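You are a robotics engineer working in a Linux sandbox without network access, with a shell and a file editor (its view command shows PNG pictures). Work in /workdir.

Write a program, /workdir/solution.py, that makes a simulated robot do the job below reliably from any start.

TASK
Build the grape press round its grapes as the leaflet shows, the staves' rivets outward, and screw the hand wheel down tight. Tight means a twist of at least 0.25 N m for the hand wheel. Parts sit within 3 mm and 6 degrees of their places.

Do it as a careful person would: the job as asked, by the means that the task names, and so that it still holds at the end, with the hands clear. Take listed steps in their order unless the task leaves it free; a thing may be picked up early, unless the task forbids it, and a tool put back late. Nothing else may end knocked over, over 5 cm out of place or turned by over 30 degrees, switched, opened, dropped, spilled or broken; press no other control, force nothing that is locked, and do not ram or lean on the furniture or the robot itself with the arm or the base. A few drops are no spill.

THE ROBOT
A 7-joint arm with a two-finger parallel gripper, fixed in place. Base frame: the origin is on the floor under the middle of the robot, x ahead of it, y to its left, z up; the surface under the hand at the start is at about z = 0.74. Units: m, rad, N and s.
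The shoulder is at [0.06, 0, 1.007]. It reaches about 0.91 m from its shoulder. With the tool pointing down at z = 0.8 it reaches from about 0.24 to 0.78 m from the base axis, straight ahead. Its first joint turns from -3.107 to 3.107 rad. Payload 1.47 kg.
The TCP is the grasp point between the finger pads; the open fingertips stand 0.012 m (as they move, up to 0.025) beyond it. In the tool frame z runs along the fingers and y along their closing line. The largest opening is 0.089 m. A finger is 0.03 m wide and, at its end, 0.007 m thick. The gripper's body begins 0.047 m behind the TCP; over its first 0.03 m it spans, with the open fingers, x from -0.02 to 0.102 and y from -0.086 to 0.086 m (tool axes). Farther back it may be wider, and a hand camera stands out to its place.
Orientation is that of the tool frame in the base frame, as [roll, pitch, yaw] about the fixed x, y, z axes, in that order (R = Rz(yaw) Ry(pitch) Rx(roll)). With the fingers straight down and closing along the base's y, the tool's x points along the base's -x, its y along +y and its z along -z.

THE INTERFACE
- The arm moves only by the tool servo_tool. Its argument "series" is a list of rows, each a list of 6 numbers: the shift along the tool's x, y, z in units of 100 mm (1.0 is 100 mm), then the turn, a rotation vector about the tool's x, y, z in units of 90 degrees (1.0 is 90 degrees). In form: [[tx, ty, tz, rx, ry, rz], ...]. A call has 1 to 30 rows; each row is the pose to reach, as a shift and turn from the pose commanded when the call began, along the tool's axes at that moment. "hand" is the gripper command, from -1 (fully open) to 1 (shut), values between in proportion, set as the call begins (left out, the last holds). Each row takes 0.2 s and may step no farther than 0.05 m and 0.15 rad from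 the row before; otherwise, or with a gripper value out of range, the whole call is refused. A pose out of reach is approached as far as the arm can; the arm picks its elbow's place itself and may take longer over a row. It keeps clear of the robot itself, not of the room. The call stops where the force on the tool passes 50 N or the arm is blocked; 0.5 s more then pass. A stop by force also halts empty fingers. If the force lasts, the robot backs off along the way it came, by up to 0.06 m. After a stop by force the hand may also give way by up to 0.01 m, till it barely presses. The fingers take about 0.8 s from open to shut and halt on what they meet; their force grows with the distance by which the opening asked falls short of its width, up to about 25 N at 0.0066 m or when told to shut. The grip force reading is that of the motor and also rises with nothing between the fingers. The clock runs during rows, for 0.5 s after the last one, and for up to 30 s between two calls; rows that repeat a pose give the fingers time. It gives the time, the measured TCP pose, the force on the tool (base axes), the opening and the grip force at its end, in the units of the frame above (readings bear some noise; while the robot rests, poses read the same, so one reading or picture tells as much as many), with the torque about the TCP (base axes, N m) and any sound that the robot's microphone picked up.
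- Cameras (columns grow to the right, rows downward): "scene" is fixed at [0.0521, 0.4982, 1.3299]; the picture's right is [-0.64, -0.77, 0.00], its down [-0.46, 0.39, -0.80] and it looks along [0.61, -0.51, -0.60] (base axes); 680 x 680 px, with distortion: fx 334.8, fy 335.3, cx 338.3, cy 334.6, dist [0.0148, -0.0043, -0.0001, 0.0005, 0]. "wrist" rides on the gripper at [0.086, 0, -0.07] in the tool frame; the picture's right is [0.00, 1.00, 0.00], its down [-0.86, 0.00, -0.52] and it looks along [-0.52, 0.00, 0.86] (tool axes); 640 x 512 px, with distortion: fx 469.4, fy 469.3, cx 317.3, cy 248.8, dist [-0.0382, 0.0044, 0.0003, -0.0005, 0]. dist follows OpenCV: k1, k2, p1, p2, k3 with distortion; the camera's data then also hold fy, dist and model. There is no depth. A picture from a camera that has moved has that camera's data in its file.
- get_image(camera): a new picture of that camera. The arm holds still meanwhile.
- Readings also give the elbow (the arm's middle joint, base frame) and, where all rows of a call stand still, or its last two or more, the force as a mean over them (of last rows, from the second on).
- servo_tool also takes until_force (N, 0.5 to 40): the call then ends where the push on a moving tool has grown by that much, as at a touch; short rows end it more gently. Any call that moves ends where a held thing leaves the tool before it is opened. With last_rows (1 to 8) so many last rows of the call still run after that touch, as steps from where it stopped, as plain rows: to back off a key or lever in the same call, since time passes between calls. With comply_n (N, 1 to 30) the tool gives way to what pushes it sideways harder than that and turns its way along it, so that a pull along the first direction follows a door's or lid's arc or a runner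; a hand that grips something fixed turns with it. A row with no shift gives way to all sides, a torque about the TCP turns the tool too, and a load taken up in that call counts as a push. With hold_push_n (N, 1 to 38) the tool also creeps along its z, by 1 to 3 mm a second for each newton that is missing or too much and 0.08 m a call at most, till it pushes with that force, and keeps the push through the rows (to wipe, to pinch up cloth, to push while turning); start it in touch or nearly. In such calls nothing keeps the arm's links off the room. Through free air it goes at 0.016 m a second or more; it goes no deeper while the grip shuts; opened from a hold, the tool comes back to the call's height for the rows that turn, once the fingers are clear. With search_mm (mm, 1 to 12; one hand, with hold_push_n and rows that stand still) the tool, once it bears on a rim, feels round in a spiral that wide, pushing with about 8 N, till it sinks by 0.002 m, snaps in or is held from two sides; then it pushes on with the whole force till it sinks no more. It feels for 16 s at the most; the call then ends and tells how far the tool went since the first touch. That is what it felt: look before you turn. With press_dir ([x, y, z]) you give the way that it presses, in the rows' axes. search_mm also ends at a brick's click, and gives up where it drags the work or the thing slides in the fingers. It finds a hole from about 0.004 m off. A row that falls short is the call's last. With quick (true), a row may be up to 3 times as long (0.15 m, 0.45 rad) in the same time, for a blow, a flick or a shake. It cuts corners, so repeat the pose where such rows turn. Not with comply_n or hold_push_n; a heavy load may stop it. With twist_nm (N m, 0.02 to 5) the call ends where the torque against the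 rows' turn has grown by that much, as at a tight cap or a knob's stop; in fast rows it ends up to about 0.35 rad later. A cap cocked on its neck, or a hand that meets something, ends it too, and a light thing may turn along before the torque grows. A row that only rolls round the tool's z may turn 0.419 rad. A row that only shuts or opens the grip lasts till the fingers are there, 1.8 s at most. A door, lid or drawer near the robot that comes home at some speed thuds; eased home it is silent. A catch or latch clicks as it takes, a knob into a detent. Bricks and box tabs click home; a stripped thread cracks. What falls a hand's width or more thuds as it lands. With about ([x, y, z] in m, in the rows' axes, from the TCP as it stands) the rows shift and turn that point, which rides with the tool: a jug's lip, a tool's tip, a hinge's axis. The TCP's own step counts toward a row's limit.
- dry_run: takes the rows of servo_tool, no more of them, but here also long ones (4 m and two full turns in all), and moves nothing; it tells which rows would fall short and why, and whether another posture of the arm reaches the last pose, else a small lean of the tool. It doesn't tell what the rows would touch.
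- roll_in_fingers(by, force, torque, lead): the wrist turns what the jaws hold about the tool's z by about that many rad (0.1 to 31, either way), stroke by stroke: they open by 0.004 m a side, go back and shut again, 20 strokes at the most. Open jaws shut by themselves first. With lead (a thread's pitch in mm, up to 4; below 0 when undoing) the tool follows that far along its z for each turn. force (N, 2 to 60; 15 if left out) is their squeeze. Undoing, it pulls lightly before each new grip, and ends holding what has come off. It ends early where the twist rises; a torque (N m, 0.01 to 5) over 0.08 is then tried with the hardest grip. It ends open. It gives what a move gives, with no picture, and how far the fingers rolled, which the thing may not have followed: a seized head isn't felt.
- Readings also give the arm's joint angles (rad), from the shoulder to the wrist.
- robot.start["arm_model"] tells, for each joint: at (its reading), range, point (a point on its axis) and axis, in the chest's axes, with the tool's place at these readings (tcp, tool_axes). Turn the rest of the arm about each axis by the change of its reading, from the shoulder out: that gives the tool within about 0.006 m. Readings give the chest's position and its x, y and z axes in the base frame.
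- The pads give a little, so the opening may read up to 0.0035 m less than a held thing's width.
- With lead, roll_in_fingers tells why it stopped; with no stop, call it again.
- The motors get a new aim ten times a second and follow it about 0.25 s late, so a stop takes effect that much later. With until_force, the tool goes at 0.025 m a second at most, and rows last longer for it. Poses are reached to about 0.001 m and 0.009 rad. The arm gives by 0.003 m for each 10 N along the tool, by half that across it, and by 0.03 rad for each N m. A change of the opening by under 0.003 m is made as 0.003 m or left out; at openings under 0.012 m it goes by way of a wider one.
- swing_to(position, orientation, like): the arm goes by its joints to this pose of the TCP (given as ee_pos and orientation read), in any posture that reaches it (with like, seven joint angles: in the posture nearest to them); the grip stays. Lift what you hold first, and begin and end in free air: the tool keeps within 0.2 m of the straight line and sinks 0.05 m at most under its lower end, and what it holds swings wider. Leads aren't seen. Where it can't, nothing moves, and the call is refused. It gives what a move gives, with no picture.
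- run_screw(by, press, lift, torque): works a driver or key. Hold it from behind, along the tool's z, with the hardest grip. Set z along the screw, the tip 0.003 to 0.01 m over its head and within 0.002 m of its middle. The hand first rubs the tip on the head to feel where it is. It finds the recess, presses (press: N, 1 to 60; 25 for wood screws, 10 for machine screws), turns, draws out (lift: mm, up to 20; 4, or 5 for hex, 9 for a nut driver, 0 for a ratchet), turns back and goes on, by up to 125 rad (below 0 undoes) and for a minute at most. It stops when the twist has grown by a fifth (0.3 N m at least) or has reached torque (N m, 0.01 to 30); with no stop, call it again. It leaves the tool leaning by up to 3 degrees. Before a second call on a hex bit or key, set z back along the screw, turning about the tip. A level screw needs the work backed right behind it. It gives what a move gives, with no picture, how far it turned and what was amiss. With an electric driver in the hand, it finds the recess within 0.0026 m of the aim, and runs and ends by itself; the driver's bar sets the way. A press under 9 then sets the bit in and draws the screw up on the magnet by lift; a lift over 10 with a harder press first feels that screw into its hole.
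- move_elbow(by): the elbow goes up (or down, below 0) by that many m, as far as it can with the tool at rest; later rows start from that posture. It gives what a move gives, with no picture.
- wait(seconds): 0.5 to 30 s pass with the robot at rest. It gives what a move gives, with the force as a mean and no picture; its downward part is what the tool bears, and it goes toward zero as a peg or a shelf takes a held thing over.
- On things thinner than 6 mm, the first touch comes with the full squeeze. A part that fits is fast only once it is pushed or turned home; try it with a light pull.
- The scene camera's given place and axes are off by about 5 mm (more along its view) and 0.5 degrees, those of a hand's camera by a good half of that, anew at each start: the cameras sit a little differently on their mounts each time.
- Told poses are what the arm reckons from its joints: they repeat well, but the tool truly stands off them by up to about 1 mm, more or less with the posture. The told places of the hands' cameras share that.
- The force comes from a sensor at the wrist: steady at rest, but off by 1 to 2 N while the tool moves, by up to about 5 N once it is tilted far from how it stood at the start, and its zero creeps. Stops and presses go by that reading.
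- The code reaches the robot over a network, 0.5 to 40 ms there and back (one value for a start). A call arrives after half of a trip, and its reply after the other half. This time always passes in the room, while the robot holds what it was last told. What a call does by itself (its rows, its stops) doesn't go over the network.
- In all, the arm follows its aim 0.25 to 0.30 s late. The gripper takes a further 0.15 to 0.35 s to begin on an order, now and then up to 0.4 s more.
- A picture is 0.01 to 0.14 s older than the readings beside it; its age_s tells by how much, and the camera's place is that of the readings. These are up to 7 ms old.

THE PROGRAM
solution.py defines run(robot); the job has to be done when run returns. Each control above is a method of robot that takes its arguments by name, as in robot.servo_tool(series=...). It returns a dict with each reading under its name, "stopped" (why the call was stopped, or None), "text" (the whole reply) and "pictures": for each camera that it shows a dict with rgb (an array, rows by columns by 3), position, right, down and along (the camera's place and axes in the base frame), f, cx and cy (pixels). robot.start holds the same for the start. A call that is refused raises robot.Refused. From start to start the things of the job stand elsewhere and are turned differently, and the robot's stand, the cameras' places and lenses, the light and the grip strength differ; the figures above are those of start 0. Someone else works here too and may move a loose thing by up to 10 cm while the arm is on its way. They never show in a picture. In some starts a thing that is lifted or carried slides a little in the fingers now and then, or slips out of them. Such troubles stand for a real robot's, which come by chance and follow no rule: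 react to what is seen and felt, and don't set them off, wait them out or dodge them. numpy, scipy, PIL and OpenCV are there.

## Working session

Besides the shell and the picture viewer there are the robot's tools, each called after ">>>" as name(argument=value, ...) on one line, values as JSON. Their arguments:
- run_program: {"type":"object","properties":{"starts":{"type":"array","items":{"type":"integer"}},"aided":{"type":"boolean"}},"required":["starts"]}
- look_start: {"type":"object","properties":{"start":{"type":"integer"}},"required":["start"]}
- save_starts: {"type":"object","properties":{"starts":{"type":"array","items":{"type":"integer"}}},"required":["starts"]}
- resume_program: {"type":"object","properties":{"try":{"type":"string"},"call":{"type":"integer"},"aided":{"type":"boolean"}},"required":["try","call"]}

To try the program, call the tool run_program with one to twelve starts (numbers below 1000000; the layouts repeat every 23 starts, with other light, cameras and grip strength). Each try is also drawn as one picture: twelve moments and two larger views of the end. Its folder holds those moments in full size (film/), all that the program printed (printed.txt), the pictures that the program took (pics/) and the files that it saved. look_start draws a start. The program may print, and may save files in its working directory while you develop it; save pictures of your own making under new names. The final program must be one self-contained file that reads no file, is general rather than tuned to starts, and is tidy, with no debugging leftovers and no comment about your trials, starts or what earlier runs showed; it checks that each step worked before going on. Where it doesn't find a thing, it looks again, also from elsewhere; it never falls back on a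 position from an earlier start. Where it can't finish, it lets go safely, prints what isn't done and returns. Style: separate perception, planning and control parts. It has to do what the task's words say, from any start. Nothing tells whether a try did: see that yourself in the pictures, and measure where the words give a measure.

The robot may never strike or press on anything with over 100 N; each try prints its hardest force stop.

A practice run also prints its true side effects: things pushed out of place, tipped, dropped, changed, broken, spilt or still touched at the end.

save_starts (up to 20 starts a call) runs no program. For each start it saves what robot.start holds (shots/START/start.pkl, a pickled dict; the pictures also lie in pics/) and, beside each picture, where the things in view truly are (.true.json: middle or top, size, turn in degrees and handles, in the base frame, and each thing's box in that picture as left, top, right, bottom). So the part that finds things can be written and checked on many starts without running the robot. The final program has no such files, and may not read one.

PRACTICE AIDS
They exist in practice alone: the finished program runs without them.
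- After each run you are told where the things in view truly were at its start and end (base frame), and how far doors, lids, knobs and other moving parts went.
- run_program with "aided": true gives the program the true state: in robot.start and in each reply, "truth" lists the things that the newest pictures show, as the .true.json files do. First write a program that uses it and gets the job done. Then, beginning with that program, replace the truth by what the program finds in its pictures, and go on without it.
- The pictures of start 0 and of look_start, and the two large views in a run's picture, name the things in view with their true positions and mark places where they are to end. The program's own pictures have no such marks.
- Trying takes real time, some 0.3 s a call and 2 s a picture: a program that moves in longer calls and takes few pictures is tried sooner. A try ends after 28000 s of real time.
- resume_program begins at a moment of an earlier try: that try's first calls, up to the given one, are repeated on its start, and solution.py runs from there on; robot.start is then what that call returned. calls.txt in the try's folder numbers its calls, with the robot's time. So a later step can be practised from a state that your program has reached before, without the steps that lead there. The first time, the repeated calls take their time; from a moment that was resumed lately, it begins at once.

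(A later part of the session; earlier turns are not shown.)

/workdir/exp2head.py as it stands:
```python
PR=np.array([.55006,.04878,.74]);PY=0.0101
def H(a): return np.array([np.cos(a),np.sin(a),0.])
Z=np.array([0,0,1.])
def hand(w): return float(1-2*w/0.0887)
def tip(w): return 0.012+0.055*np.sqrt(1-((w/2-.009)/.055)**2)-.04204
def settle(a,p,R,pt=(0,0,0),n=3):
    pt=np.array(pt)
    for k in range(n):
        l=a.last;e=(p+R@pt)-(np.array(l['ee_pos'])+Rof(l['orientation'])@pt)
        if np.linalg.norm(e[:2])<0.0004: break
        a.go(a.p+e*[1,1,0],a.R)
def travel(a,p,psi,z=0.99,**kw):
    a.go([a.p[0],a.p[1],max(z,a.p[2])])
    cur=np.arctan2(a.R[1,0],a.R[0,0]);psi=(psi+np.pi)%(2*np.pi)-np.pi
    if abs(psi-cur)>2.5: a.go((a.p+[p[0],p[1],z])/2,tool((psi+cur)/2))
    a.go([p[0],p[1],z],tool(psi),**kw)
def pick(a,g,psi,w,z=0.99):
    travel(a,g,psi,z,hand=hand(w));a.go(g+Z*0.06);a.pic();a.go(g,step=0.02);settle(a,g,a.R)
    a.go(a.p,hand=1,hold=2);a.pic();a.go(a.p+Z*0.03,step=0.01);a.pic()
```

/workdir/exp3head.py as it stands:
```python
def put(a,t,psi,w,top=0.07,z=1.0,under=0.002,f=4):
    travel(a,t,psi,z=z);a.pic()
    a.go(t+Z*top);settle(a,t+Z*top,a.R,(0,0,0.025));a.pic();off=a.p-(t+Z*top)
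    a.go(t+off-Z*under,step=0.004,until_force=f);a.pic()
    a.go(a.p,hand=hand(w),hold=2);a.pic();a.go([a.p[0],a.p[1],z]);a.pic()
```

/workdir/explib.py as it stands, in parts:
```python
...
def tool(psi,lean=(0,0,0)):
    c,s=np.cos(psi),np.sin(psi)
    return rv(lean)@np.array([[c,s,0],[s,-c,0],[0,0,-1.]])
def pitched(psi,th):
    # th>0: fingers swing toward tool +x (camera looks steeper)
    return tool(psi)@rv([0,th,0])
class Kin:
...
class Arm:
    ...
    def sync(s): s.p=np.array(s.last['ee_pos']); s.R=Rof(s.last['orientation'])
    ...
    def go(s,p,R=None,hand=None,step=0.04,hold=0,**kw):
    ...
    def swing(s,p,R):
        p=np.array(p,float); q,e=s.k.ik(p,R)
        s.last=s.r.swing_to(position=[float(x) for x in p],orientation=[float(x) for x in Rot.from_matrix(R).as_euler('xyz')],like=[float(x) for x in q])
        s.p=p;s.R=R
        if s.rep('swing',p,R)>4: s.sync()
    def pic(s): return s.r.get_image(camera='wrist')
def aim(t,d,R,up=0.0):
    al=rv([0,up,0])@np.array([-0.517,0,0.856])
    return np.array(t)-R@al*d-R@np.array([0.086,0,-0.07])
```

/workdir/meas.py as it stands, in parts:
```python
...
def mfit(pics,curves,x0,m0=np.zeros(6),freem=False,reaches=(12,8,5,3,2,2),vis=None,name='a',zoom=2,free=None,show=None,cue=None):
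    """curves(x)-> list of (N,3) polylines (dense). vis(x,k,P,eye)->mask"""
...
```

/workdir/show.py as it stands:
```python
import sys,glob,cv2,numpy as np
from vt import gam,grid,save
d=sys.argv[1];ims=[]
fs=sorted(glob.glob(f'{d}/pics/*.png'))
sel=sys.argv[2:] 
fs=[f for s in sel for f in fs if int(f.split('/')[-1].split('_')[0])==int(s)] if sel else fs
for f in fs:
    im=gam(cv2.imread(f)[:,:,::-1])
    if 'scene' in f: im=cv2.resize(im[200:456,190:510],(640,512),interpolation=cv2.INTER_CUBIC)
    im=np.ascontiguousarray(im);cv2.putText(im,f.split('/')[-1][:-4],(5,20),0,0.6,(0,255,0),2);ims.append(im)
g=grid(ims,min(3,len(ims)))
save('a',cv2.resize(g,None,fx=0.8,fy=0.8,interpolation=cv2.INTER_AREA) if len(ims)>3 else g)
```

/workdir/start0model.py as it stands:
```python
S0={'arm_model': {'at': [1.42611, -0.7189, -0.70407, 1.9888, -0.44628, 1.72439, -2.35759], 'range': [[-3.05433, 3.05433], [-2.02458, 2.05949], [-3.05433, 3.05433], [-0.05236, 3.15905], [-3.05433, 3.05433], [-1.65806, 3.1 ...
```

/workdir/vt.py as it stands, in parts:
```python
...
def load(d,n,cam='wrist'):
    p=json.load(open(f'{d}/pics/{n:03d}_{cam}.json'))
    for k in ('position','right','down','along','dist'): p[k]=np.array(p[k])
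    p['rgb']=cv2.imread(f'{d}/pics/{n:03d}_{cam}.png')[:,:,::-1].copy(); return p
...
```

View /workdir/v/a.png

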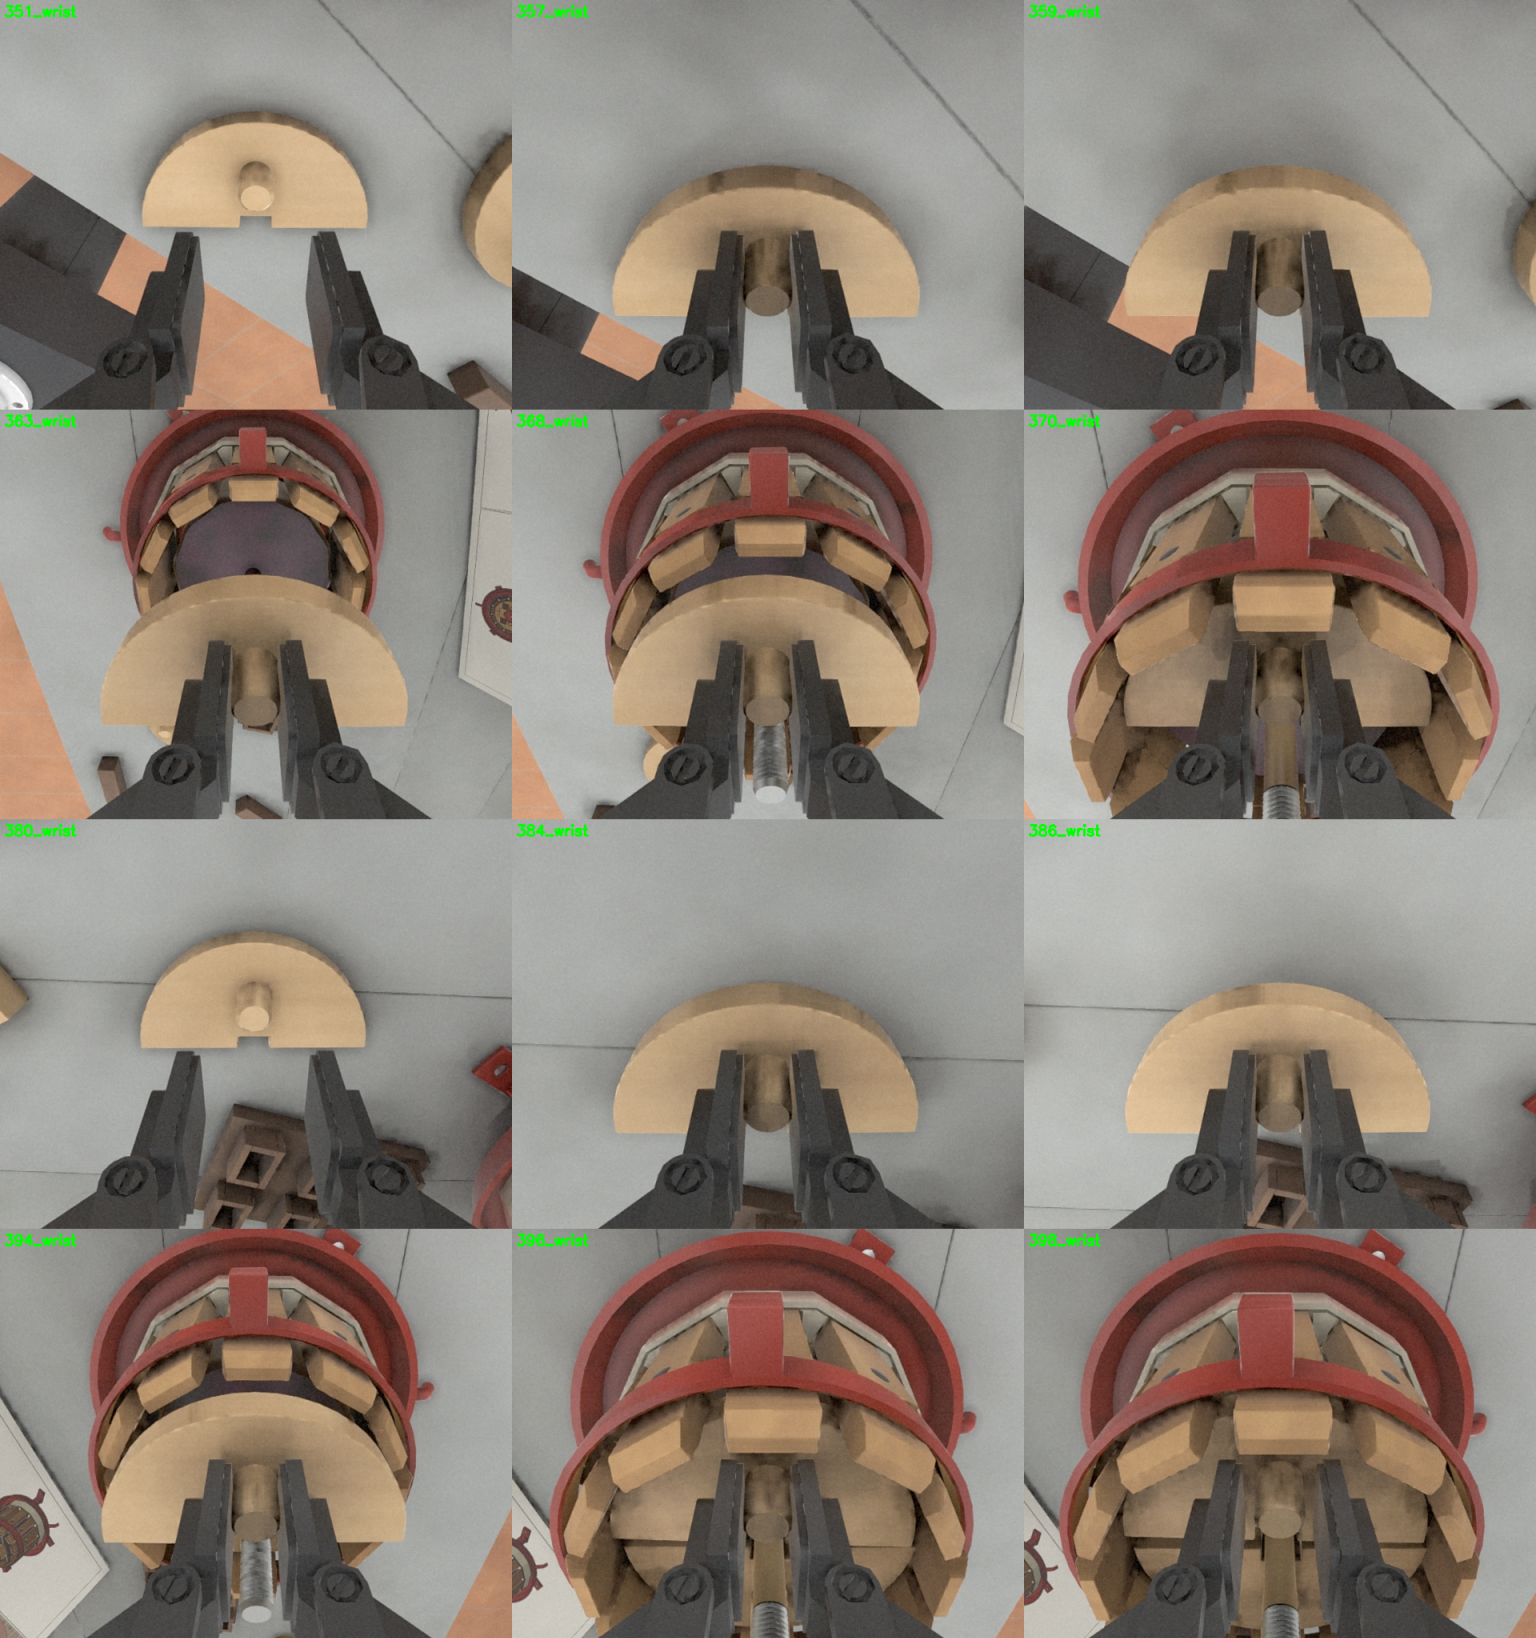

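```bash
cd /workdir
cat start0model.py explib.py exp2head.py exp3head.py > solution.py; cat >> solution.py <<'E'
def run(robot):
    a=Arm(robot);a.k=Kin(S0)
    h=0.019+tip(.024);ty=PY-np.pi/2
    a.go([.5,-.35,.9],step=0.02)
    put(a,PR+H(PY)*0.0255+H(ty)*0.024+Z*(0.1215+h+0.004),ty,0.029,top=0.04,z=1.01,under=0)
    print('CROSS')
    h=0.005+tip(.036);pick(a,np.array([.46544,-.36073,.74])+Z*h,-1.066,0.055,z=1.0);put(a,PR+Z*(0.1455+h),PY,0.046,top=0.06,z=1.02)
    print('WASHER')
    h=0.003+tip(.035);pick(a,np.array([.50616,.43184,.74])+Z*h,0.7,0.055,z=1.02);put(a,PR+Z*(0.1675+h),PY,0.046,top=0.04,z=1.02)
    print('WHEEL')
    W=np.array([.7312,.47757,.74]);psi=0.599;th=0.45;R=pitched(psi,th)
    g=W+Z*0.010-R[:,2]*tip(.048)
    a.go([.55,.35,1.0],tool(psi),hand=hand(0.07));a.go(g-R[:,2]*0.05+Z*0.03,R);a.pic();a.go(g,step=0.02);a.pic();a.go(a.p,hand=1,hold=2);a.pic()
    a.go(a.p+Z*0.03-H(psi)*0.02,step=0.01);a.pic();W2=np.array([.48,.36,.74]);a.go(g+W2-W+Z*0.03);a.go(g+W2-W-Z*0.003,step=0.003,until_force=3);a.go(a.p,hand=hand(0.07),hold=2);a.go(a.p+Z*0.06)
    for psi in (0.6,-0.6):
        p=aim(W2,0.2,tool(psi));a.go(p,tool(psi),hand=-1);a.pic()
E
```

```text
(no output)
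```

>>> resume_program(try="009_start0", call=393)

```text
start 0: the program ran to its end; ended at 568 s after 81 calls; force stops 0; side effects: none; picture: runs/010_start0/film.png
truly, at the start (base frame, m): oak stave middle [0.591, 0.344, 0.807], turned 85.0 degrees; oak stave middle [0.586, 0.294, 0.807], turned 85.0 degrees; oak stave middle [0.581, 0.244, 0.807], turned 85.0 degrees; oak stave middle [0.648, 0.339, 0.807], turned 85.0 degrees; oak stave middle [0.644, 0.289, 0.807], turned 85.0 degrees; oak stave middle [0.639, 0.239, 0.807], turned 85.0 degrees; oak stave middle [0.589, -0.093, 0.807], turned -107.0 degrees; oak stave middle [0.575, -0.141, 0.807], turned -107.0 degrees; oak stave middle [0.561, -0.189, 0.807], turned -107.0 degrees; oak stave middle [0.645, -0.11, 0.807], turned -107.0 degrees; oak stave middle [0.631, -0.158, 0.807], turned -107.0 degrees; oak stave middle [0.616, -0.206, 0.807], turned -107.0 degrees; press hoop middle [0.414, 0.199, 0.748], turned 106.0 degrees; half plate middle [0.374, -0.05, 0.758], turned 41.0 degrees; dark block middle [0.564, -0.414, 0.752], turned 132.0 degrees; half plate middle [0.449, -0.195, 0.758], turned -177.0 degrees
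truly, at the end (base frame, m): oak stave middle [0.515, 0.11, 0.831], turned 121.0 degrees; oak stave middle [0.49, 0.084, 0.831], turned 151.0 degrees; oak stave middle [0.481, 0.05, 0.831], turned 180.0 degrees; oak stave middle [0.61, 0.085, 0.831], turned 30.0 degrees; oak stave middle [0.585, 0.11, 0.831], turned 60.0 degrees; oak stave middle [0.55, 0.12, 0.831], turned 90.0 degrees; oak stave middle [0.491, 0.016, 0.831], turned -150.0 degrees; oak stave middle [0.515, -0.01, 0.831], turned -120.0 degrees; oak stave middle [0.55, -0.019, 0.831], turned -90.0 degrees; oak stave middle [0.585, -0.01, 0.831], turned -60.0 degrees; oak stave middle [0.619, 0.05, 0.831], turned 1.0 degrees; press hoop middle [0.552, 0.049, 0.864], turned 91.0 degrees; half plate middle [0.554, 0.08, 0.864], turned 88.0 degrees; dark block middle [0.576, 0.049, 0.874], turned 89.0 degrees; dark block middle [0.524, 0.049, 0.874], turned -90.0 degrees; pale bridge block middle [0.551, 0.049, 0.897], turned 91.0 degrees
4 F [0.1, 0.1, 0.6] [-0.01, 0.02, 0.01] 0.0464 0.1 mean force: [-0.05, 0.09, 0.65]
go [0.5502 0.0492 1.02  ] err [ 0.3 -0.2 -0.1] [ 0. -2. -0.] None [0.351, 0.051, -0.258, 1.831, 0.016, 1.262, 0.075] 546.4 F [0.2, 0.0, 0.4] [0.02, 0.04, 0.01] 0.0464 0.0
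WHEEL
go [0.55 0.35 1.  ] err [ 1.3 -1.   0.8] [-1. -1. -4.] None [0.604, 0.454, 0.019, 1.339, -0.012, 1.349, 0.03] 548.5 F [0.3, -0.2, 0.7] [0.02, 0.03, 0.01] 0.0704 0.1
go [0.705  0.4597 0.8456] err [ 2.  -1.   1.5] [-1. -1. -5.] None [0.611, 1.011, 0.016, 1.021, -0.037, 0.663, 0.044] 551.2 F [0.2, -0.4, 0.9] [0.03, 0.08, 0.04] 0.0704 0.1
go [0.723  0.472  0.7706] err [ 2.  -0.4  0.8] [-1. -1. -5.] None [0.613, 1.297, 0.016, 0.71, -0.038, 0.684, 0.042] 553.4 F [0.1, 0.0, 1.2] [-0.04, 0.08, 0.02] 0.0704 0.1
go [0.723  0.472  0.7706] err [ 1.8 -0.2  0.8] [-1. -1. -3.] None [0.613, 1.297, 0.016, 0.71, -0.038, 0.684, 0.042] 555.1 F [0.2, -0.2, 0.8] [0.03, 0.09, 0.04] 0.052 25.6 mean force: [0.11, -0.19, 0.82]
go [0.7065 0.4607 0.8006] err [ 1.5 -1.1  0.2] [-2.  0. -3.] None [0.611, 1.089, 0.016, 1.012, -0.042, 0.593, 0.047] 556.5 F [0.4, -0.2, -1.5] [0.02, 0.09, 0.03] 0.052 25.2
go [0.4718 0.3544 0.8006] err [ 1.2 -0.1  0.2] [-2.  0. -3.] None [0.887, 0.353, -0.176, 2.339, -0.072, 0.009, 0.209] 558.6 F [0.4, 0.0, -1.3] [0.0, 0.09, 0.02] 0.052 24.6
go [0.4718 0.3544 0.7676] err [2.1 0.3 3.5] [-1. -1. -3.] stopped in row 12: the force on the tool changed by as much as was asked; the commanded pose now lies on the row's line, as far along as the tool got [0.874, 0.442, -0.162, 2.327, -0.066, -0.068, 0.213] 561.8 F [0.1, -0.7, 0.6] [0.06, 0.07, 0.04] 0.052 25.3 stopped in row 12: the force on the tool changed by as much as was asked; the commanded pose now lies on the row's line, as far along as the tool got
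go [0.4739 0.3547 0.7711] err [-0.7 -0.7  0.2] [0. 0. 0.] None [0.876, 0.44, -0.164, 2.33, -0.066, -0.07, 0.213] 563.3 F [0.1, -0.1, 0.4] [0.01, 0.04, 0.02] 0.0704 0.0 mean force: [0.33, -0.16, 0.52]
go [0.4739 0.3547 0.8311] err [-1.  -1.2  0.2] [-0. -0. -2.] None [0.902, 0.269, -0.194, 2.342, -0.082, 0.089, 0.211] 564.3 F [0.2, -0.1, 0.8] [0.02, 0.06, 0.01] 0.0704 0.0
go [0.4944 0.3698 0.8412] err [-0.6 -0.8  0.2] [ 2. -2. -3.] None [0.778, 0.469, -0.084, 1.789, 0.047, 0.881, 0.077] 565.6 F [0.1, -0.2, 0.4] [0.04, 0.02, 0.02] 0.0884 0.0
go [0.4944 0.3502 0.8412] err [-0.2 -0.9  0.3] [ 3. -2. -0.] None [0.923, 0.445, -0.276, 1.847, 0.155, 0.867, 1.173] 568.0 F [-0.2, -0.3, 0.6] [0.07, -0.03, 0.0] 0.0884 0.1
```

```bash
cd /workdir && tail -2 runs/010_start0/calls.txt; ls runs/010_start0/pics | grep -E '^[0-9].*wrist.png' | cut -c1-3 | tr '\n' ' '; python3 show.py runs/010_start0 $(ls runs/010_start0/pics | grep -E '^[0-9].*wrist.png' | cut -c1-3 | sed -n '9p;10p;11p;17p;18p;19p;21p;22p;23p;24p;25p;27p')
python3 - <<'E'
from meas import *
import glob
m0=np.load('m0.npy');d='runs/010_start0'
ns=[int(f.split('/')[-1][:3]) for f in sorted(glob.glob(d+'/pics/[0-9]*wrist.png'))][-2:]
ps=[load(d,n) for n in ns]
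def cur(x):
    a=np.linspace(0,2*np.pi,73);r=0.0252+0.002*np.cos(6*a)
    return [np.column_stack([x[0]+r*np.cos(a+x[2]),x[1]+r*np.sin(a+x[2]),a*0+.7605])]
mfit(ps,cur,[.481,.360,.599],m0,cue=topcue,name='b')
E
```

```text
473 568.0 s servo_tool
474 568.0 s get_image
440 444 449 451 453 455 459 465 468 471 473 475 477 479 483 489 491 495 500 502 504 506 509 511 513 515 522 524 n 108 mad 0.301 x(mm) [479.63 359.15 592.53] mount [-2.21  2.6  -1.5  -1.41 10.62 -3.52]
```

View /workdir/v/a.png

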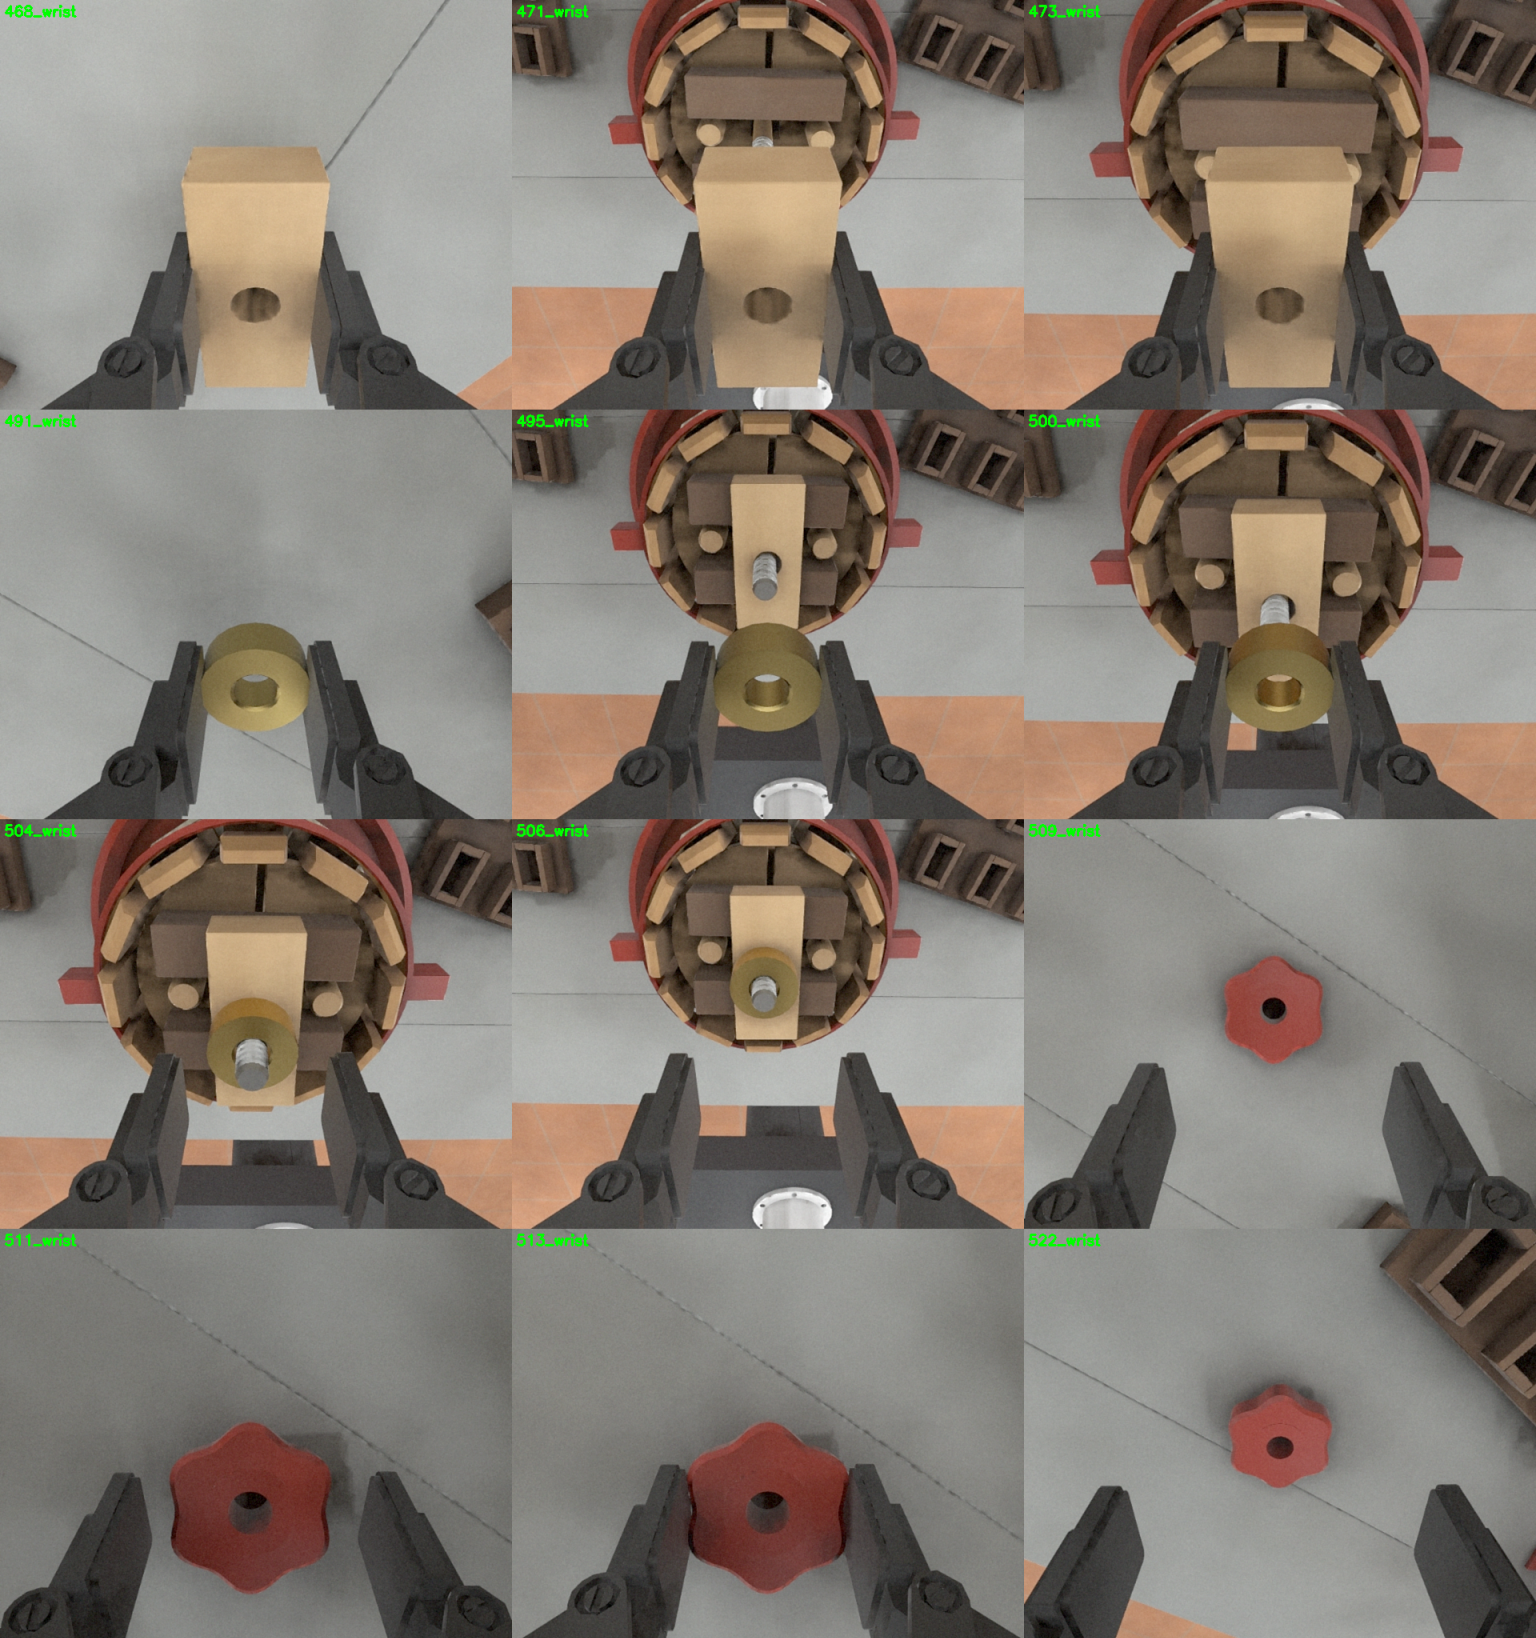

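View /workdir/v/b.png

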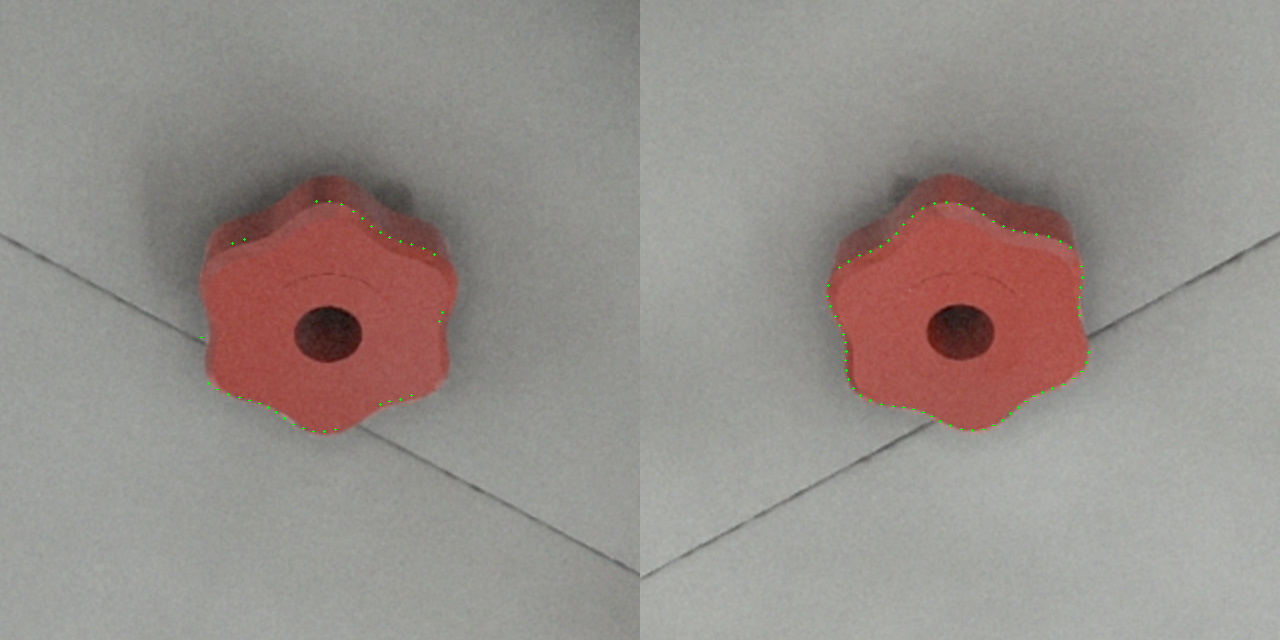

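```bash
cd /workdir
cat start0model.py explib.py exp2head.py exp3head.py > solution.py; cat >> solution.py <<'E'
def run(robot):
    a=Arm(robot);a.k=Kin(S0)
    h=0.005+tip(.052);pick(a,np.array([.4796,.3592,.74])+Z*h,0.59,0.07,z=0.9)
    t=PR+Z*(0.198+h);travel(a,t,0.0,z=1.02);a.pic();a.go(t+Z*0.01);settle(a,t+Z*0.01,a.R,(0,0,0.025));a.pic()
    a.go(a.p-Z*0.025,step=0.001,until_force=4);a.pic()
    for k in range(5):
        a.last=robot.roll_in_fingers(by=6.28,lead=2.0,torque=0.3,force=20);print(a.last['text']);a.sync();a.pic()
E
```

```text
(no output)
```

>>> resume_program(try="010_start0", call=474)

```text
start 0: the program ran to its end; ended at 602 s after 30 calls; force stops 2, the hardest at 50 N; side effects: none; picture: runs/011_start0/film.png
truly, at the start (base frame, m): oak stave middle [0.591, 0.344, 0.807], turned 85.0 degrees; oak stave middle [0.586, 0.294, 0.807], turned 85.0 degrees; oak stave middle [0.581, 0.244, 0.807], turned 85.0 degrees; oak stave middle [0.648, 0.339, 0.807], turned 85.0 degrees; oak stave middle [0.644, 0.289, 0.807], turned 85.0 degrees; oak stave middle [0.639, 0.239, 0.807], turned 85.0 degrees; oak stave middle [0.589, -0.093, 0.807], turned -107.0 degrees; oak stave middle [0.575, -0.141, 0.807], turned -107.0 degrees; oak stave middle [0.561, -0.189, 0.807], turned -107.0 degrees; oak stave middle [0.645, -0.11, 0.807], turned -107.0 degrees; oak stave middle [0.631, -0.158, 0.807], turned -107.0 degrees; oak stave middle [0.616, -0.206, 0.807], turned -107.0 degrees; press hoop middle [0.414, 0.199, 0.748], turned 106.0 degrees; half plate middle [0.374, -0.05, 0.758], turned 41.0 degrees; dark block middle [0.564, -0.414, 0.752], turned 132.0 degrees; half plate middle [0.449, -0.195, 0.758],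 turned -177.0 degrees
truly, at the end (base frame, m): oak stave middle [0.515, 0.11, 0.831], turned 121.0 degrees; oak stave middle [0.49, 0.085, 0.831], turned 151.0 degrees; oak stave middle [0.481, 0.05, 0.831], turned 180.0 degrees; oak stave middle [0.611, 0.085, 0.831], turned 30.0 degrees; oak stave middle [0.585, 0.11, 0.831], turned 60.0 degrees; oak stave middle [0.55, 0.12, 0.831], turned 90.0 degrees; oak stave middle [0.491, 0.016, 0.831], turned -150.0 degrees; oak stave middle [0.516, -0.009, 0.831], turned -120.0 degrees; oak stave middle [0.55, -0.017, 0.831], turned -90.0 degrees; oak stave middle [0.584, -0.01, 0.831], turned -60.0 degrees; oak stave middle [0.61, 0.016, 0.831], turned -29.0 degrees; oak stave middle [0.619, 0.05, 0.831], turned 1.0 degrees; press hoop middle [0.552, 0.053, 0.864], turned 91.0 degrees; half plate middle [0.554, 0.08, 0.864], turned 88.0 degrees; dark block middle [0.466, -0.219, 0.752], turned -88.0 degrees; half plate middle [0.55, 0.022, 0.864], turned -92.0 degrees
 0.003]
force: [-0.2, 0.0, 0.7]
mean force: [-0.17, -0.16, 0.79]
ft_torque: [0.01, -0.02, 0.02]
grip_width: 0.0
grasp_force: 20.7
joint angles: [-1.138, 0.3, 1.349, 1.951, -0.325, 1.143, 0.335]
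elbow: [0.1471, -0.0671, 1.2829]
chest position: [-0.0, -0.0001, 1.0069]
chest axes: [[1.0, 0.0, 0.0], [0.0, 1.0, 0.0], [0.0, 0.0, 1.0]]
stops so far: 2, the hardest at 50 N
fingers rolled: 0.0
strokes: 0
stopped: the jaws are shut, and hold nothing
time: 595.5
ee_pos: [0.5502, 0.0486, 0.9613]
orientation: [3.141, 0.0, 0.003]
force: [-0.3, -0.3, 0.9]
mean force: [-0.15, -0.14, 0.77]
ft_torque: [0.05, -0.02, 0.01]
grip_width: 0.0
grasp_force: 19.7
joint angles: [-1.138, 0.3, 1.349, 1.951, -0.325, 1.143, 0.335]
elbow: [0.1471, -0.0671, 1.2829]
chest position: [-0.0, -0.0001, 1.0069]
chest axes: [[1.0, 0.0, 0.0], [0.0, 1.0, 0.0], [0.0, 0.0, 1.0]]
stops so far: 2, the hardest at 50 N
fingers rolled: 0.0
strokes: 0
stopped: the jaws are shut, and hold nothing
time: 597.6
ee_pos: [0.5502, 0.0486, 0.9613]
orientation: [3.141, 0.0, 0.003]
force: [0.0, -0.1, 0.7]
mean force: [-0.14, -0.14, 0.74]
ft_torque: [0.03, 0.01, 0.01]
grip_width: 0.0
grasp_force: 20.5
joint angles: [-1.138, 0.3, 1.349, 1.951, -0.325, 1.143, 0.335]
elbow: [0.1471, -0.0671, 1.2829]
chest position: [-0.0, -0.0001, 1.0069]
chest axes: [[1.0, 0.0, 0.0], [0.0, 1.0, 0.0], [0.0, 0.0, 1.0]]
stops so far: 2, the hardest at 50 N
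fingers rolled: 0.0
strokes: 0
stopped: the jaws are shut, and hold nothing
time: 599.6
ee_pos: [0.5502, 0.0486, 0.9613]
orientation: [3.141, 0.0, 0.003]
force: [-0.1, -0.3, 0.5]
mean force: [-0.13, -0.11, 0.67]
ft_torque: [0.06, -0.01, 0.01]
grip_width: 0.0
grasp_force: 20.5
joint angles: [-1.138, 0.3, 1.349, 1.951, -0.325, 1.143, 0.335]
elbow: [0.1471, -0.0671, 1.2829]
chest position: [-0.0, -0.0001, 1.0069]
chest axes: [[1.0, 0.0, 0.0], [0.0, 1.0, 0.0], [0.0, 0.0, 1.0]]
stops so far: 2, the hardest at 50 N
fingers rolled: 0.0
strokes: 0
stopped: the jaws are shut, and hold nothing
time: 601.7
ee_pos: [0.5502, 0.0486, 0.9613]
orientation: [3.141, 0.0, 0.003]
force: [-0.1, -0.2, 0.8]
mean force: [-0.12, -0.08, 0.71]
ft_torque: [0.03, 0.0, 0.01]
grip_width: 0.0
grasp_force: 20.2
joint angles: [-1.138, 0.3, 1.349, 1.951, -0.325, 1.143, 0.335]
elbow: [0.1471, -0.0671, 1.2829]
chest position: [-0.0, -0.0001, 1.0069]
chest axes: [[1.0, 0.0, 0.0], [0.0, 1.0, 0.0], [0.0, 0.0, 1.0]]
stops so far: 2, the hardest at 50 N
fingers rolled: 0.0
strokes: 0
stopped: the jaws are shut, and hold nothing
```

```bash
cd /workdir && grep -E '^go' runs/011_start0/printed.txt | cut -c1-330 | head -14; cat runs/011_start0/calls.txt | sed -n '470,490p'; diff <(head -474 runs/011_start0/calls.txt) runs/010_start0/calls.txt | head
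```

```text
go [0.4221 0.2317 0.9   ] err [-0.2 -0.1  0. ] [0. 0. 2.] None [-1.213, 0.213, 1.826, 2.299, -0.288, 0.911, 1.182] 571.8 F [-0.2, -0.1, 0.5] [0.03, -0.03, 0.01] 0.0887 0.0 stops so far: 2, the hardest at 50 N
go [0.4796 0.3592 0.9   ] err [-0.7  0.3 -0.6] [-1. -1.  5.] None [-0.213, 0.642, 1.138, 1.772, -0.637, 1.154, 0.531] 573.8 F [0.2, 0.0, 0.5] [0.02, 0.03, 0.02] 0.07 0.1 stops so far: 2, the hardest at 50 N
go [0.4796 0.3592 0.8273] err [-1.   0.7 -0.5] [-1. -1.  4.] None [-0.143, 0.726, 1.016, 1.834, -0.731, 1.009, 0.586] 574.8 F [0.4, 0.0, 1.2] [0.04, 0.05, 0.01] 0.07 0.1 stops so far: 2, the hardest at 50 N
go [0.4796 0.3592 0.7673] err [-1.   0.3 -0.6] [-1. -1.  4.] None [-0.087, 0.827, 0.922, 1.847, -0.836, 0.913, 0.644] 576.1 F [0.1, -0.2, 0.7] [0.04, 0.02, 0.01] 0.07 0.1 stops so far: 2, the hardest at 50 N
go [0.4806 0.3589 0.7673] err [-1.2 -0.4 -0.5] [-1. -1.  4.] None [-0.089, 0.826, 0.922, 1.847, -0.838, 0.913, 0.642] 576.9 F [0.0, -0.3, 0.8] [0.06, 0.0, 0.02] 0.07 0.0 stops so far: 2, the hardest at 50 N
go [0.4808 0.3596 0.7673] err [-0.8 -0.  -0.6] [-1. -1.  4.] None [-0.087, 0.829, 0.922, 1.841, -0.836, 0.915, 0.641] 577.6 F [0.2, -0.2, 0.6] [0.03, 0.03, 0.01] 0.07 0.0 stops so far: 2, the hardest at 50 N
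go [0.4804 0.3592 0.7673] err [-0.4  0.4 -0.6] [-1. -1.  4.] None [-0.087, 0.829, 0.922, 1.843, -0.836, 0.915, 0.641] 578.3 F [0.3, -0.3, 0.5] [0.06, 0.04, 0.01] 0.07 0.1 stops so far: 2, the hardest at 50 N
go [0.4804 0.3592 0.7673] err [-0.4  0.4 -0.6] [-1. -1.  4.] None [-0.087, 0.829, 0.922, 1.843, -0.836, 0.915, 0.641] 580.5 F [0.2, -0.3, 0.6] [0.06, 0.04, 0.01] 0.0 20.5 mean force: [0.17, -0.28, 0.54] stops so far: 2, the hardest at 50 N
go [0.4804 0.3592 0.7973] err [-0.7 -0.1 -0.5] [-1. -1.  4.] None [-0.115, 0.773, 0.965, 1.845, -0.782, 0.958, 0.613] 581.8 F [0.1, -0.2, 0.1] [0.04, 0.03, 0.0] 0.0 20.2 stops so far: 2, the hardest at 50 N
go [0.4804 0.3592 1.02  ] err [-1.3  0.2 -0.9] [-0. -3.  4.] None [-0.22, 0.531, 1.225, 1.546, -0.504, 1.419, 0.445] 583.6 F [0.4, -0.2, 0.3] [0.04, 0.05, 0.02] 0.0 20.6 stops so far: 2, the hardest at 50 N
go [0.5501 0.0488 1.02  ] err [ 0.3  0.5 -0.1] [-1. -2.  5.] None [-1.203, 0.241, 1.426, 1.826, -0.248, 1.286, 0.284] 585.7 F [-0.1, -0.2, 0.7] [0.04, 0.02, 0.02] 0.0 20.6 stops so far: 2, the hardest at 50 N
go [0.5501 0.0488 0.9753] err [ 0.4  0.9 -0.9] [-1.  2.  3.] None [-1.14, 0.281, 1.353, 1.922, -0.297, 1.176, 0.318] 586.6 F [-0.3, 0.2, 0.5] [0.01, -0.04, 0.01] 0.0 20.2 stops so far: 2, the hardest at 50 N
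go [0.5497 0.0479 0.9753] err [ 0.2  0.7 -0.6] [-2. -0.  3.] None [-1.152, 0.272, 1.361, 1.927, -0.291, 1.171, 0.312] 587.4 F [0.0, -0.1, 0.5] [0.03, 0.0, 0.01] 0.0 20.6 stops so far: 2, the hardest at 50 N
go [0.5497 0.0479 0.9503] err [ 0.5  0.6 11. ] [-1. -0.  3.] stopped in row 17: the force on the tool changed by as much as was asked; the commanded pose now lies on the row's line, as far along as the tool got [-1.138, 0.3, 1.349, 1.951, -0.323, 1.143, 0.335] 591.4 F [-0.5, 0.1, 1.0] [-0.02, -0.03, 0.01] 0.0 20.3 stops so far: 
470 566.8 s servo_tool
471 568.2 s servo_tool
472 568.2 s get_image
473 570.6 s servo_tool
474 570.6 s get_image
475 571.8 s servo_tool
476 573.8 s servo_tool
477 574.8 s servo_tool
478 574.8 s get_image
479 576.1 s servo_tool
480 576.9 s servo_tool
481 577.6 s servo_tool
482 578.3 s servo_tool
483 580.5 s servo_tool
484 580.5 s get_image
485 581.8 s servo_tool
486 581.8 s get_image
487 583.6 s servo_tool
488 585.7 s servo_tool
489 585.7 s get_image
490 586.6 s servo_tool
396,412c396,412
< 396 487.1 s servo_tool
< 397 487.1 s get_image
< 398 488.0 s servo_tool
< 399 488.8 s servo_tool
< 400 489.5 s servo_tool
< 401 490.2 s servo_tool
< 402 490.2 s get_image
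< 403 493.0 s servo_tool
< 404 493.0 s get_image
```

View /workdir/runs/011_start0/film.png

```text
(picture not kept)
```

```bash
cd /workdir
cat start0model.py explib.py exp2head.py exp3head.py > solution.py; cat >> solution.py <<'E'
def show(l): print({k:v for k,v in l.items() if k not in ('text','pictures','elbow','chest position','chest axes')})
def run(robot):
    a=Arm(robot);a.k=Kin(S0)
    a.swing([.55,.35,1.0],tool(.6))
    W=np.array([.7312,.47757,.74]);psi=0.599;th=0.45;R=pitched(psi,th)
    g=W+Z*0.010-R[:,2]*tip(.048)
    a.go([.55,.35,1.0],tool(psi),hand=hand(0.07));a.go(g-R[:,2]*0.05+Z*0.03,R);a.go(g,step=0.02);a.go(a.p,hand=1,hold=2)
    a.go(a.p+Z*0.03-H(psi)*0.02,step=0.01);W2=np.array([.48,.36,.74]);a.go(g+W2-W+Z*0.03);a.go(g+W2-W-Z*0.003,step=0.003,until_force=3);a.go(a.p,hand=hand(0.07),hold=2);a.go(a.p+Z*0.06)
    h=0.005+tip(.052);pick(a,np.array([.4796,.3592,.74])+Z*h,0.59,0.07,z=0.9)
    t=PR+Z*(0.198+h);travel(a,t,0.0,z=1.02);a.pic();a.go(t+Z*0.01);settle(a,t+Z*0.01,a.R,(0,0,0.025));a.pic()
    a.go(a.p-Z*0.025,step=0.001,until_force=4);a.pic()
    for k in range(3):
        a.last=robot.roll_in_fingers(by=6.28,lead=2.0,torque=0.3,force=20);show(a.last);a.sync();a.pic()
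E
```

```text
(no output)
```

>>> run_program(starts=[0], aided=true)

```text
start 0: the program ran to its end; ended at 45 s after 37 calls; force stops 1, the hardest at 57 N; side effects: none; picture: runs/012_start0/film.png
truly, at the start (base frame, m): oak stave middle [0.591, 0.344, 0.807], turned 85.0 degrees; oak stave middle [0.586, 0.294, 0.807], turned 85.0 degrees; oak stave middle [0.581, 0.244, 0.807], turned 85.0 degrees; oak stave middle [0.648, 0.339, 0.807], turned 85.0 degrees; oak stave middle [0.644, 0.289, 0.807], turned 85.0 degrees; oak stave middle [0.639, 0.239, 0.807], turned 85.0 degrees; oak stave middle [0.589, -0.093, 0.807], turned -107.0 degrees; oak stave middle [0.575, -0.141, 0.807], turned -107.0 degrees; oak stave middle [0.561, -0.189, 0.807], turned -107.0 degrees; oak stave middle [0.645, -0.11, 0.807], turned -107.0 degrees; oak stave middle [0.631, -0.158, 0.807], turned -107.0 degrees; oak stave middle [0.616, -0.206, 0.807], turned -107.0 degrees; press hoop middle [0.414, 0.199, 0.748], turned 106.0 degrees; half plate middle [0.374, -0.05, 0.758], turned 41.0 degrees; dark block middle [0.564, -0.414, 0.752], turned 132.0 degrees; half plate middle [0.449, -0.195, 0.758], turned -177.0 degrees
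truly, at the end (base frame, m): oak stave middle [0.482, 0.28, 0.807], turned 131.0 degrees; oak stave middle [0.51, 0.247, 0.807], turned 131.0 degrees; oak stave middle [0.543, 0.209, 0.807], turned 131.0 degrees; oak stave middle [0.525, 0.319, 0.807], turned 131.0 degrees; oak stave middle [0.554, 0.285, 0.807], turned 131.0 degrees; oak stave middle [0.587, 0.247, 0.807], turned 131.0 degrees; oak stave middle [0.589, -0.093, 0.807], turned -107.0 degrees; oak stave middle [0.575, -0.141, 0.807], turned -107.0 degrees; oak stave middle [0.561, -0.189, 0.807], turned -107.0 degrees; oak stave middle [0.645, -0.11, 0.807], turned -107.0 degrees; oak stave middle [0.631, -0.158, 0.807], turned -107.0 degrees; oak stave middle [0.616, -0.206, 0.807], turned -107.0 degrees; press hoop middle [0.414, 0.199, 0.748], turned 106.0 degrees; half plate middle [0.374, -0.05, 0.758], turned 41.0 degrees; dark block middle [0.564, -0.414, 0.752], turned 132.0 degrees; half plate middle [0.449, -0.195, 0.758], turned -177.0 degrees
 'ft_torque': [0.01, 0.04, 0.01], 'grip_width': 0.0, 'grasp_force': 18.0, 'joint angles': [0.471, 0.087, -0.384, 1.96, 0.033, 1.1, 0.073], 'stops so far': '1, the hardest at 57 N', 'fingers rolled': 0.0, 'strokes': 0, 'truth': [{'name': 'oak stave', 'centre': [0.482, 0.28, 0.807], 'size': [0.014, 0.026, 0.11], 'yaw': 131.0, 'tilt': 8, 'foot_top_z': [0.752, 0.863]}, {'name': 'oak stave', 'centre': [0.51, 0.247, 0.807], 'size': [0.014, 0.026, 0.11], 'yaw': 131.0, 'tilt': 0, 'foot_top_z': [0.752, 0.862]}, {'name': 'oak stave', 'centre': [0.543, 0.209, 0.807], 'size': [0.014, 0.026, 0.11], 'yaw': 131.0, 'tilt': 0, 'foot_top_z': [0.752, 0.862]}, {'name': 'oak stave', 'centre': [0.525, 0.319, 0.807], 'size': [0.014, 0.026, 0.11], 'yaw': 131.0, 'tilt': 6, 'foot_top_z':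 [0.752, 0.863]}, {'name': 'oak stave', 'centre': [0.554, 0.285, 0.807], 'size': [0.014, 0.026, 0.11], 'yaw': 131.0, 'tilt': 0, 'foot_top_z': [0.752, 0.862]}, {'name': 'oak stave', 'centre': [0.587, 0.247, 0.807], 'size': [0.014, 0.026, 0.11], 'yaw': 131.0, 'tilt': 0, 'foot_top_z': [0.752, 0.862]}, {'name': 'oak stave', 'centre': [0.589, -0.093, 0.807], 'size': [0.014, 0.026, 0.11], 'yaw': -107.0, 'tilt': 0, 'foot_top_z': [0.752, 0.862]}, {'name': 'oak stave', 'centre': [0.575, -0.141, 0.807], 'size': [0.014, 0.026, 0.11], 'yaw': -107.0, 'tilt': 0, 'foot_top_z': [0.752, 0.862]}, {'name': 'oak stave', 'centre': [0.561, -0.189, 0.807], 'size': [0.014, 0.026, 0.11], 'yaw': -107.0, 'tilt': 0, 'foot_top_z': [0.752, 0.862]}, {'name': 'oak stave', 'centre': [0.645, -0.11, 0.807], 'size': [0.014, 0.026, 0.11], 'yaw': -107.0, 'tilt': 0, 'foot_top_z': [0.752, 0.862]}, {'name': 'oak stave', 'centre': [0.631, -0.158, 0.807], 'size': [0.014, 0.026, 0.11], 'yaw': -107.0, 'tilt': 0, 'foot_top_z': [0.752, 0.862]}, {'name': 'oak stave', 'centre': [0.616, -0.206, 0.807], 'size': [0.014, 0.026, 0.11], 'yaw': -107.0, 'tilt': 0, 'foot_top_z': [0.752, 0.862]}, {'name': 'press hoop', 'centre': [0.414, 0.199, 0.748], 'size': [0.192, 0.155, 0.016], 'yaw': 106.0, 'tilt': 0, 'foot_top_z': [0.74, 0.756]}, {'name': 'half plate', 'centre': [0.374, -0.05, 0.758], 'size': [0.058, 0.119, 0.037], 'yaw': 41.0, 'tilt': 0, 'foot_top_z': [0.74, 0.777]}, {'name': 'dark block', 'centre': [0.564, -0.414, 0.752], 'size': [0.088, 0.024, 0.024], 'yaw': 132.0, 'tilt': 0, 'foot_top_z': [0.74, 0.764]}, {'name': 'half plate', 'centre': [0.449, -0.195, 0.758], 'size': [0.058, 0.119, 0.037], 'yaw': -177.0, 'tilt': 0, 'foot_top_z': [0.74, 0.777]}]}
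```

```bash
cd /workdir
python3 - <<'E'
s=open('solution.py').read()
s=s.replace("W2=np.array([.48,.36,.74]);a.go(g+W2-W+Z*0.03)","W2=np.array([.44,.38,.74]);a.go(a.p+Z*0.14-H(psi)*0.04);a.go(g+W2-W+Z*0.17);a.go(g+W2-W+Z*0.03)").replace("[.4796,.3592,.74]","[.4396,.3792,.74]").replace("'chest axes')}","'chest axes','truth')}")
open('solution.py','w').write(s)
E
```

```text
(no output)
```

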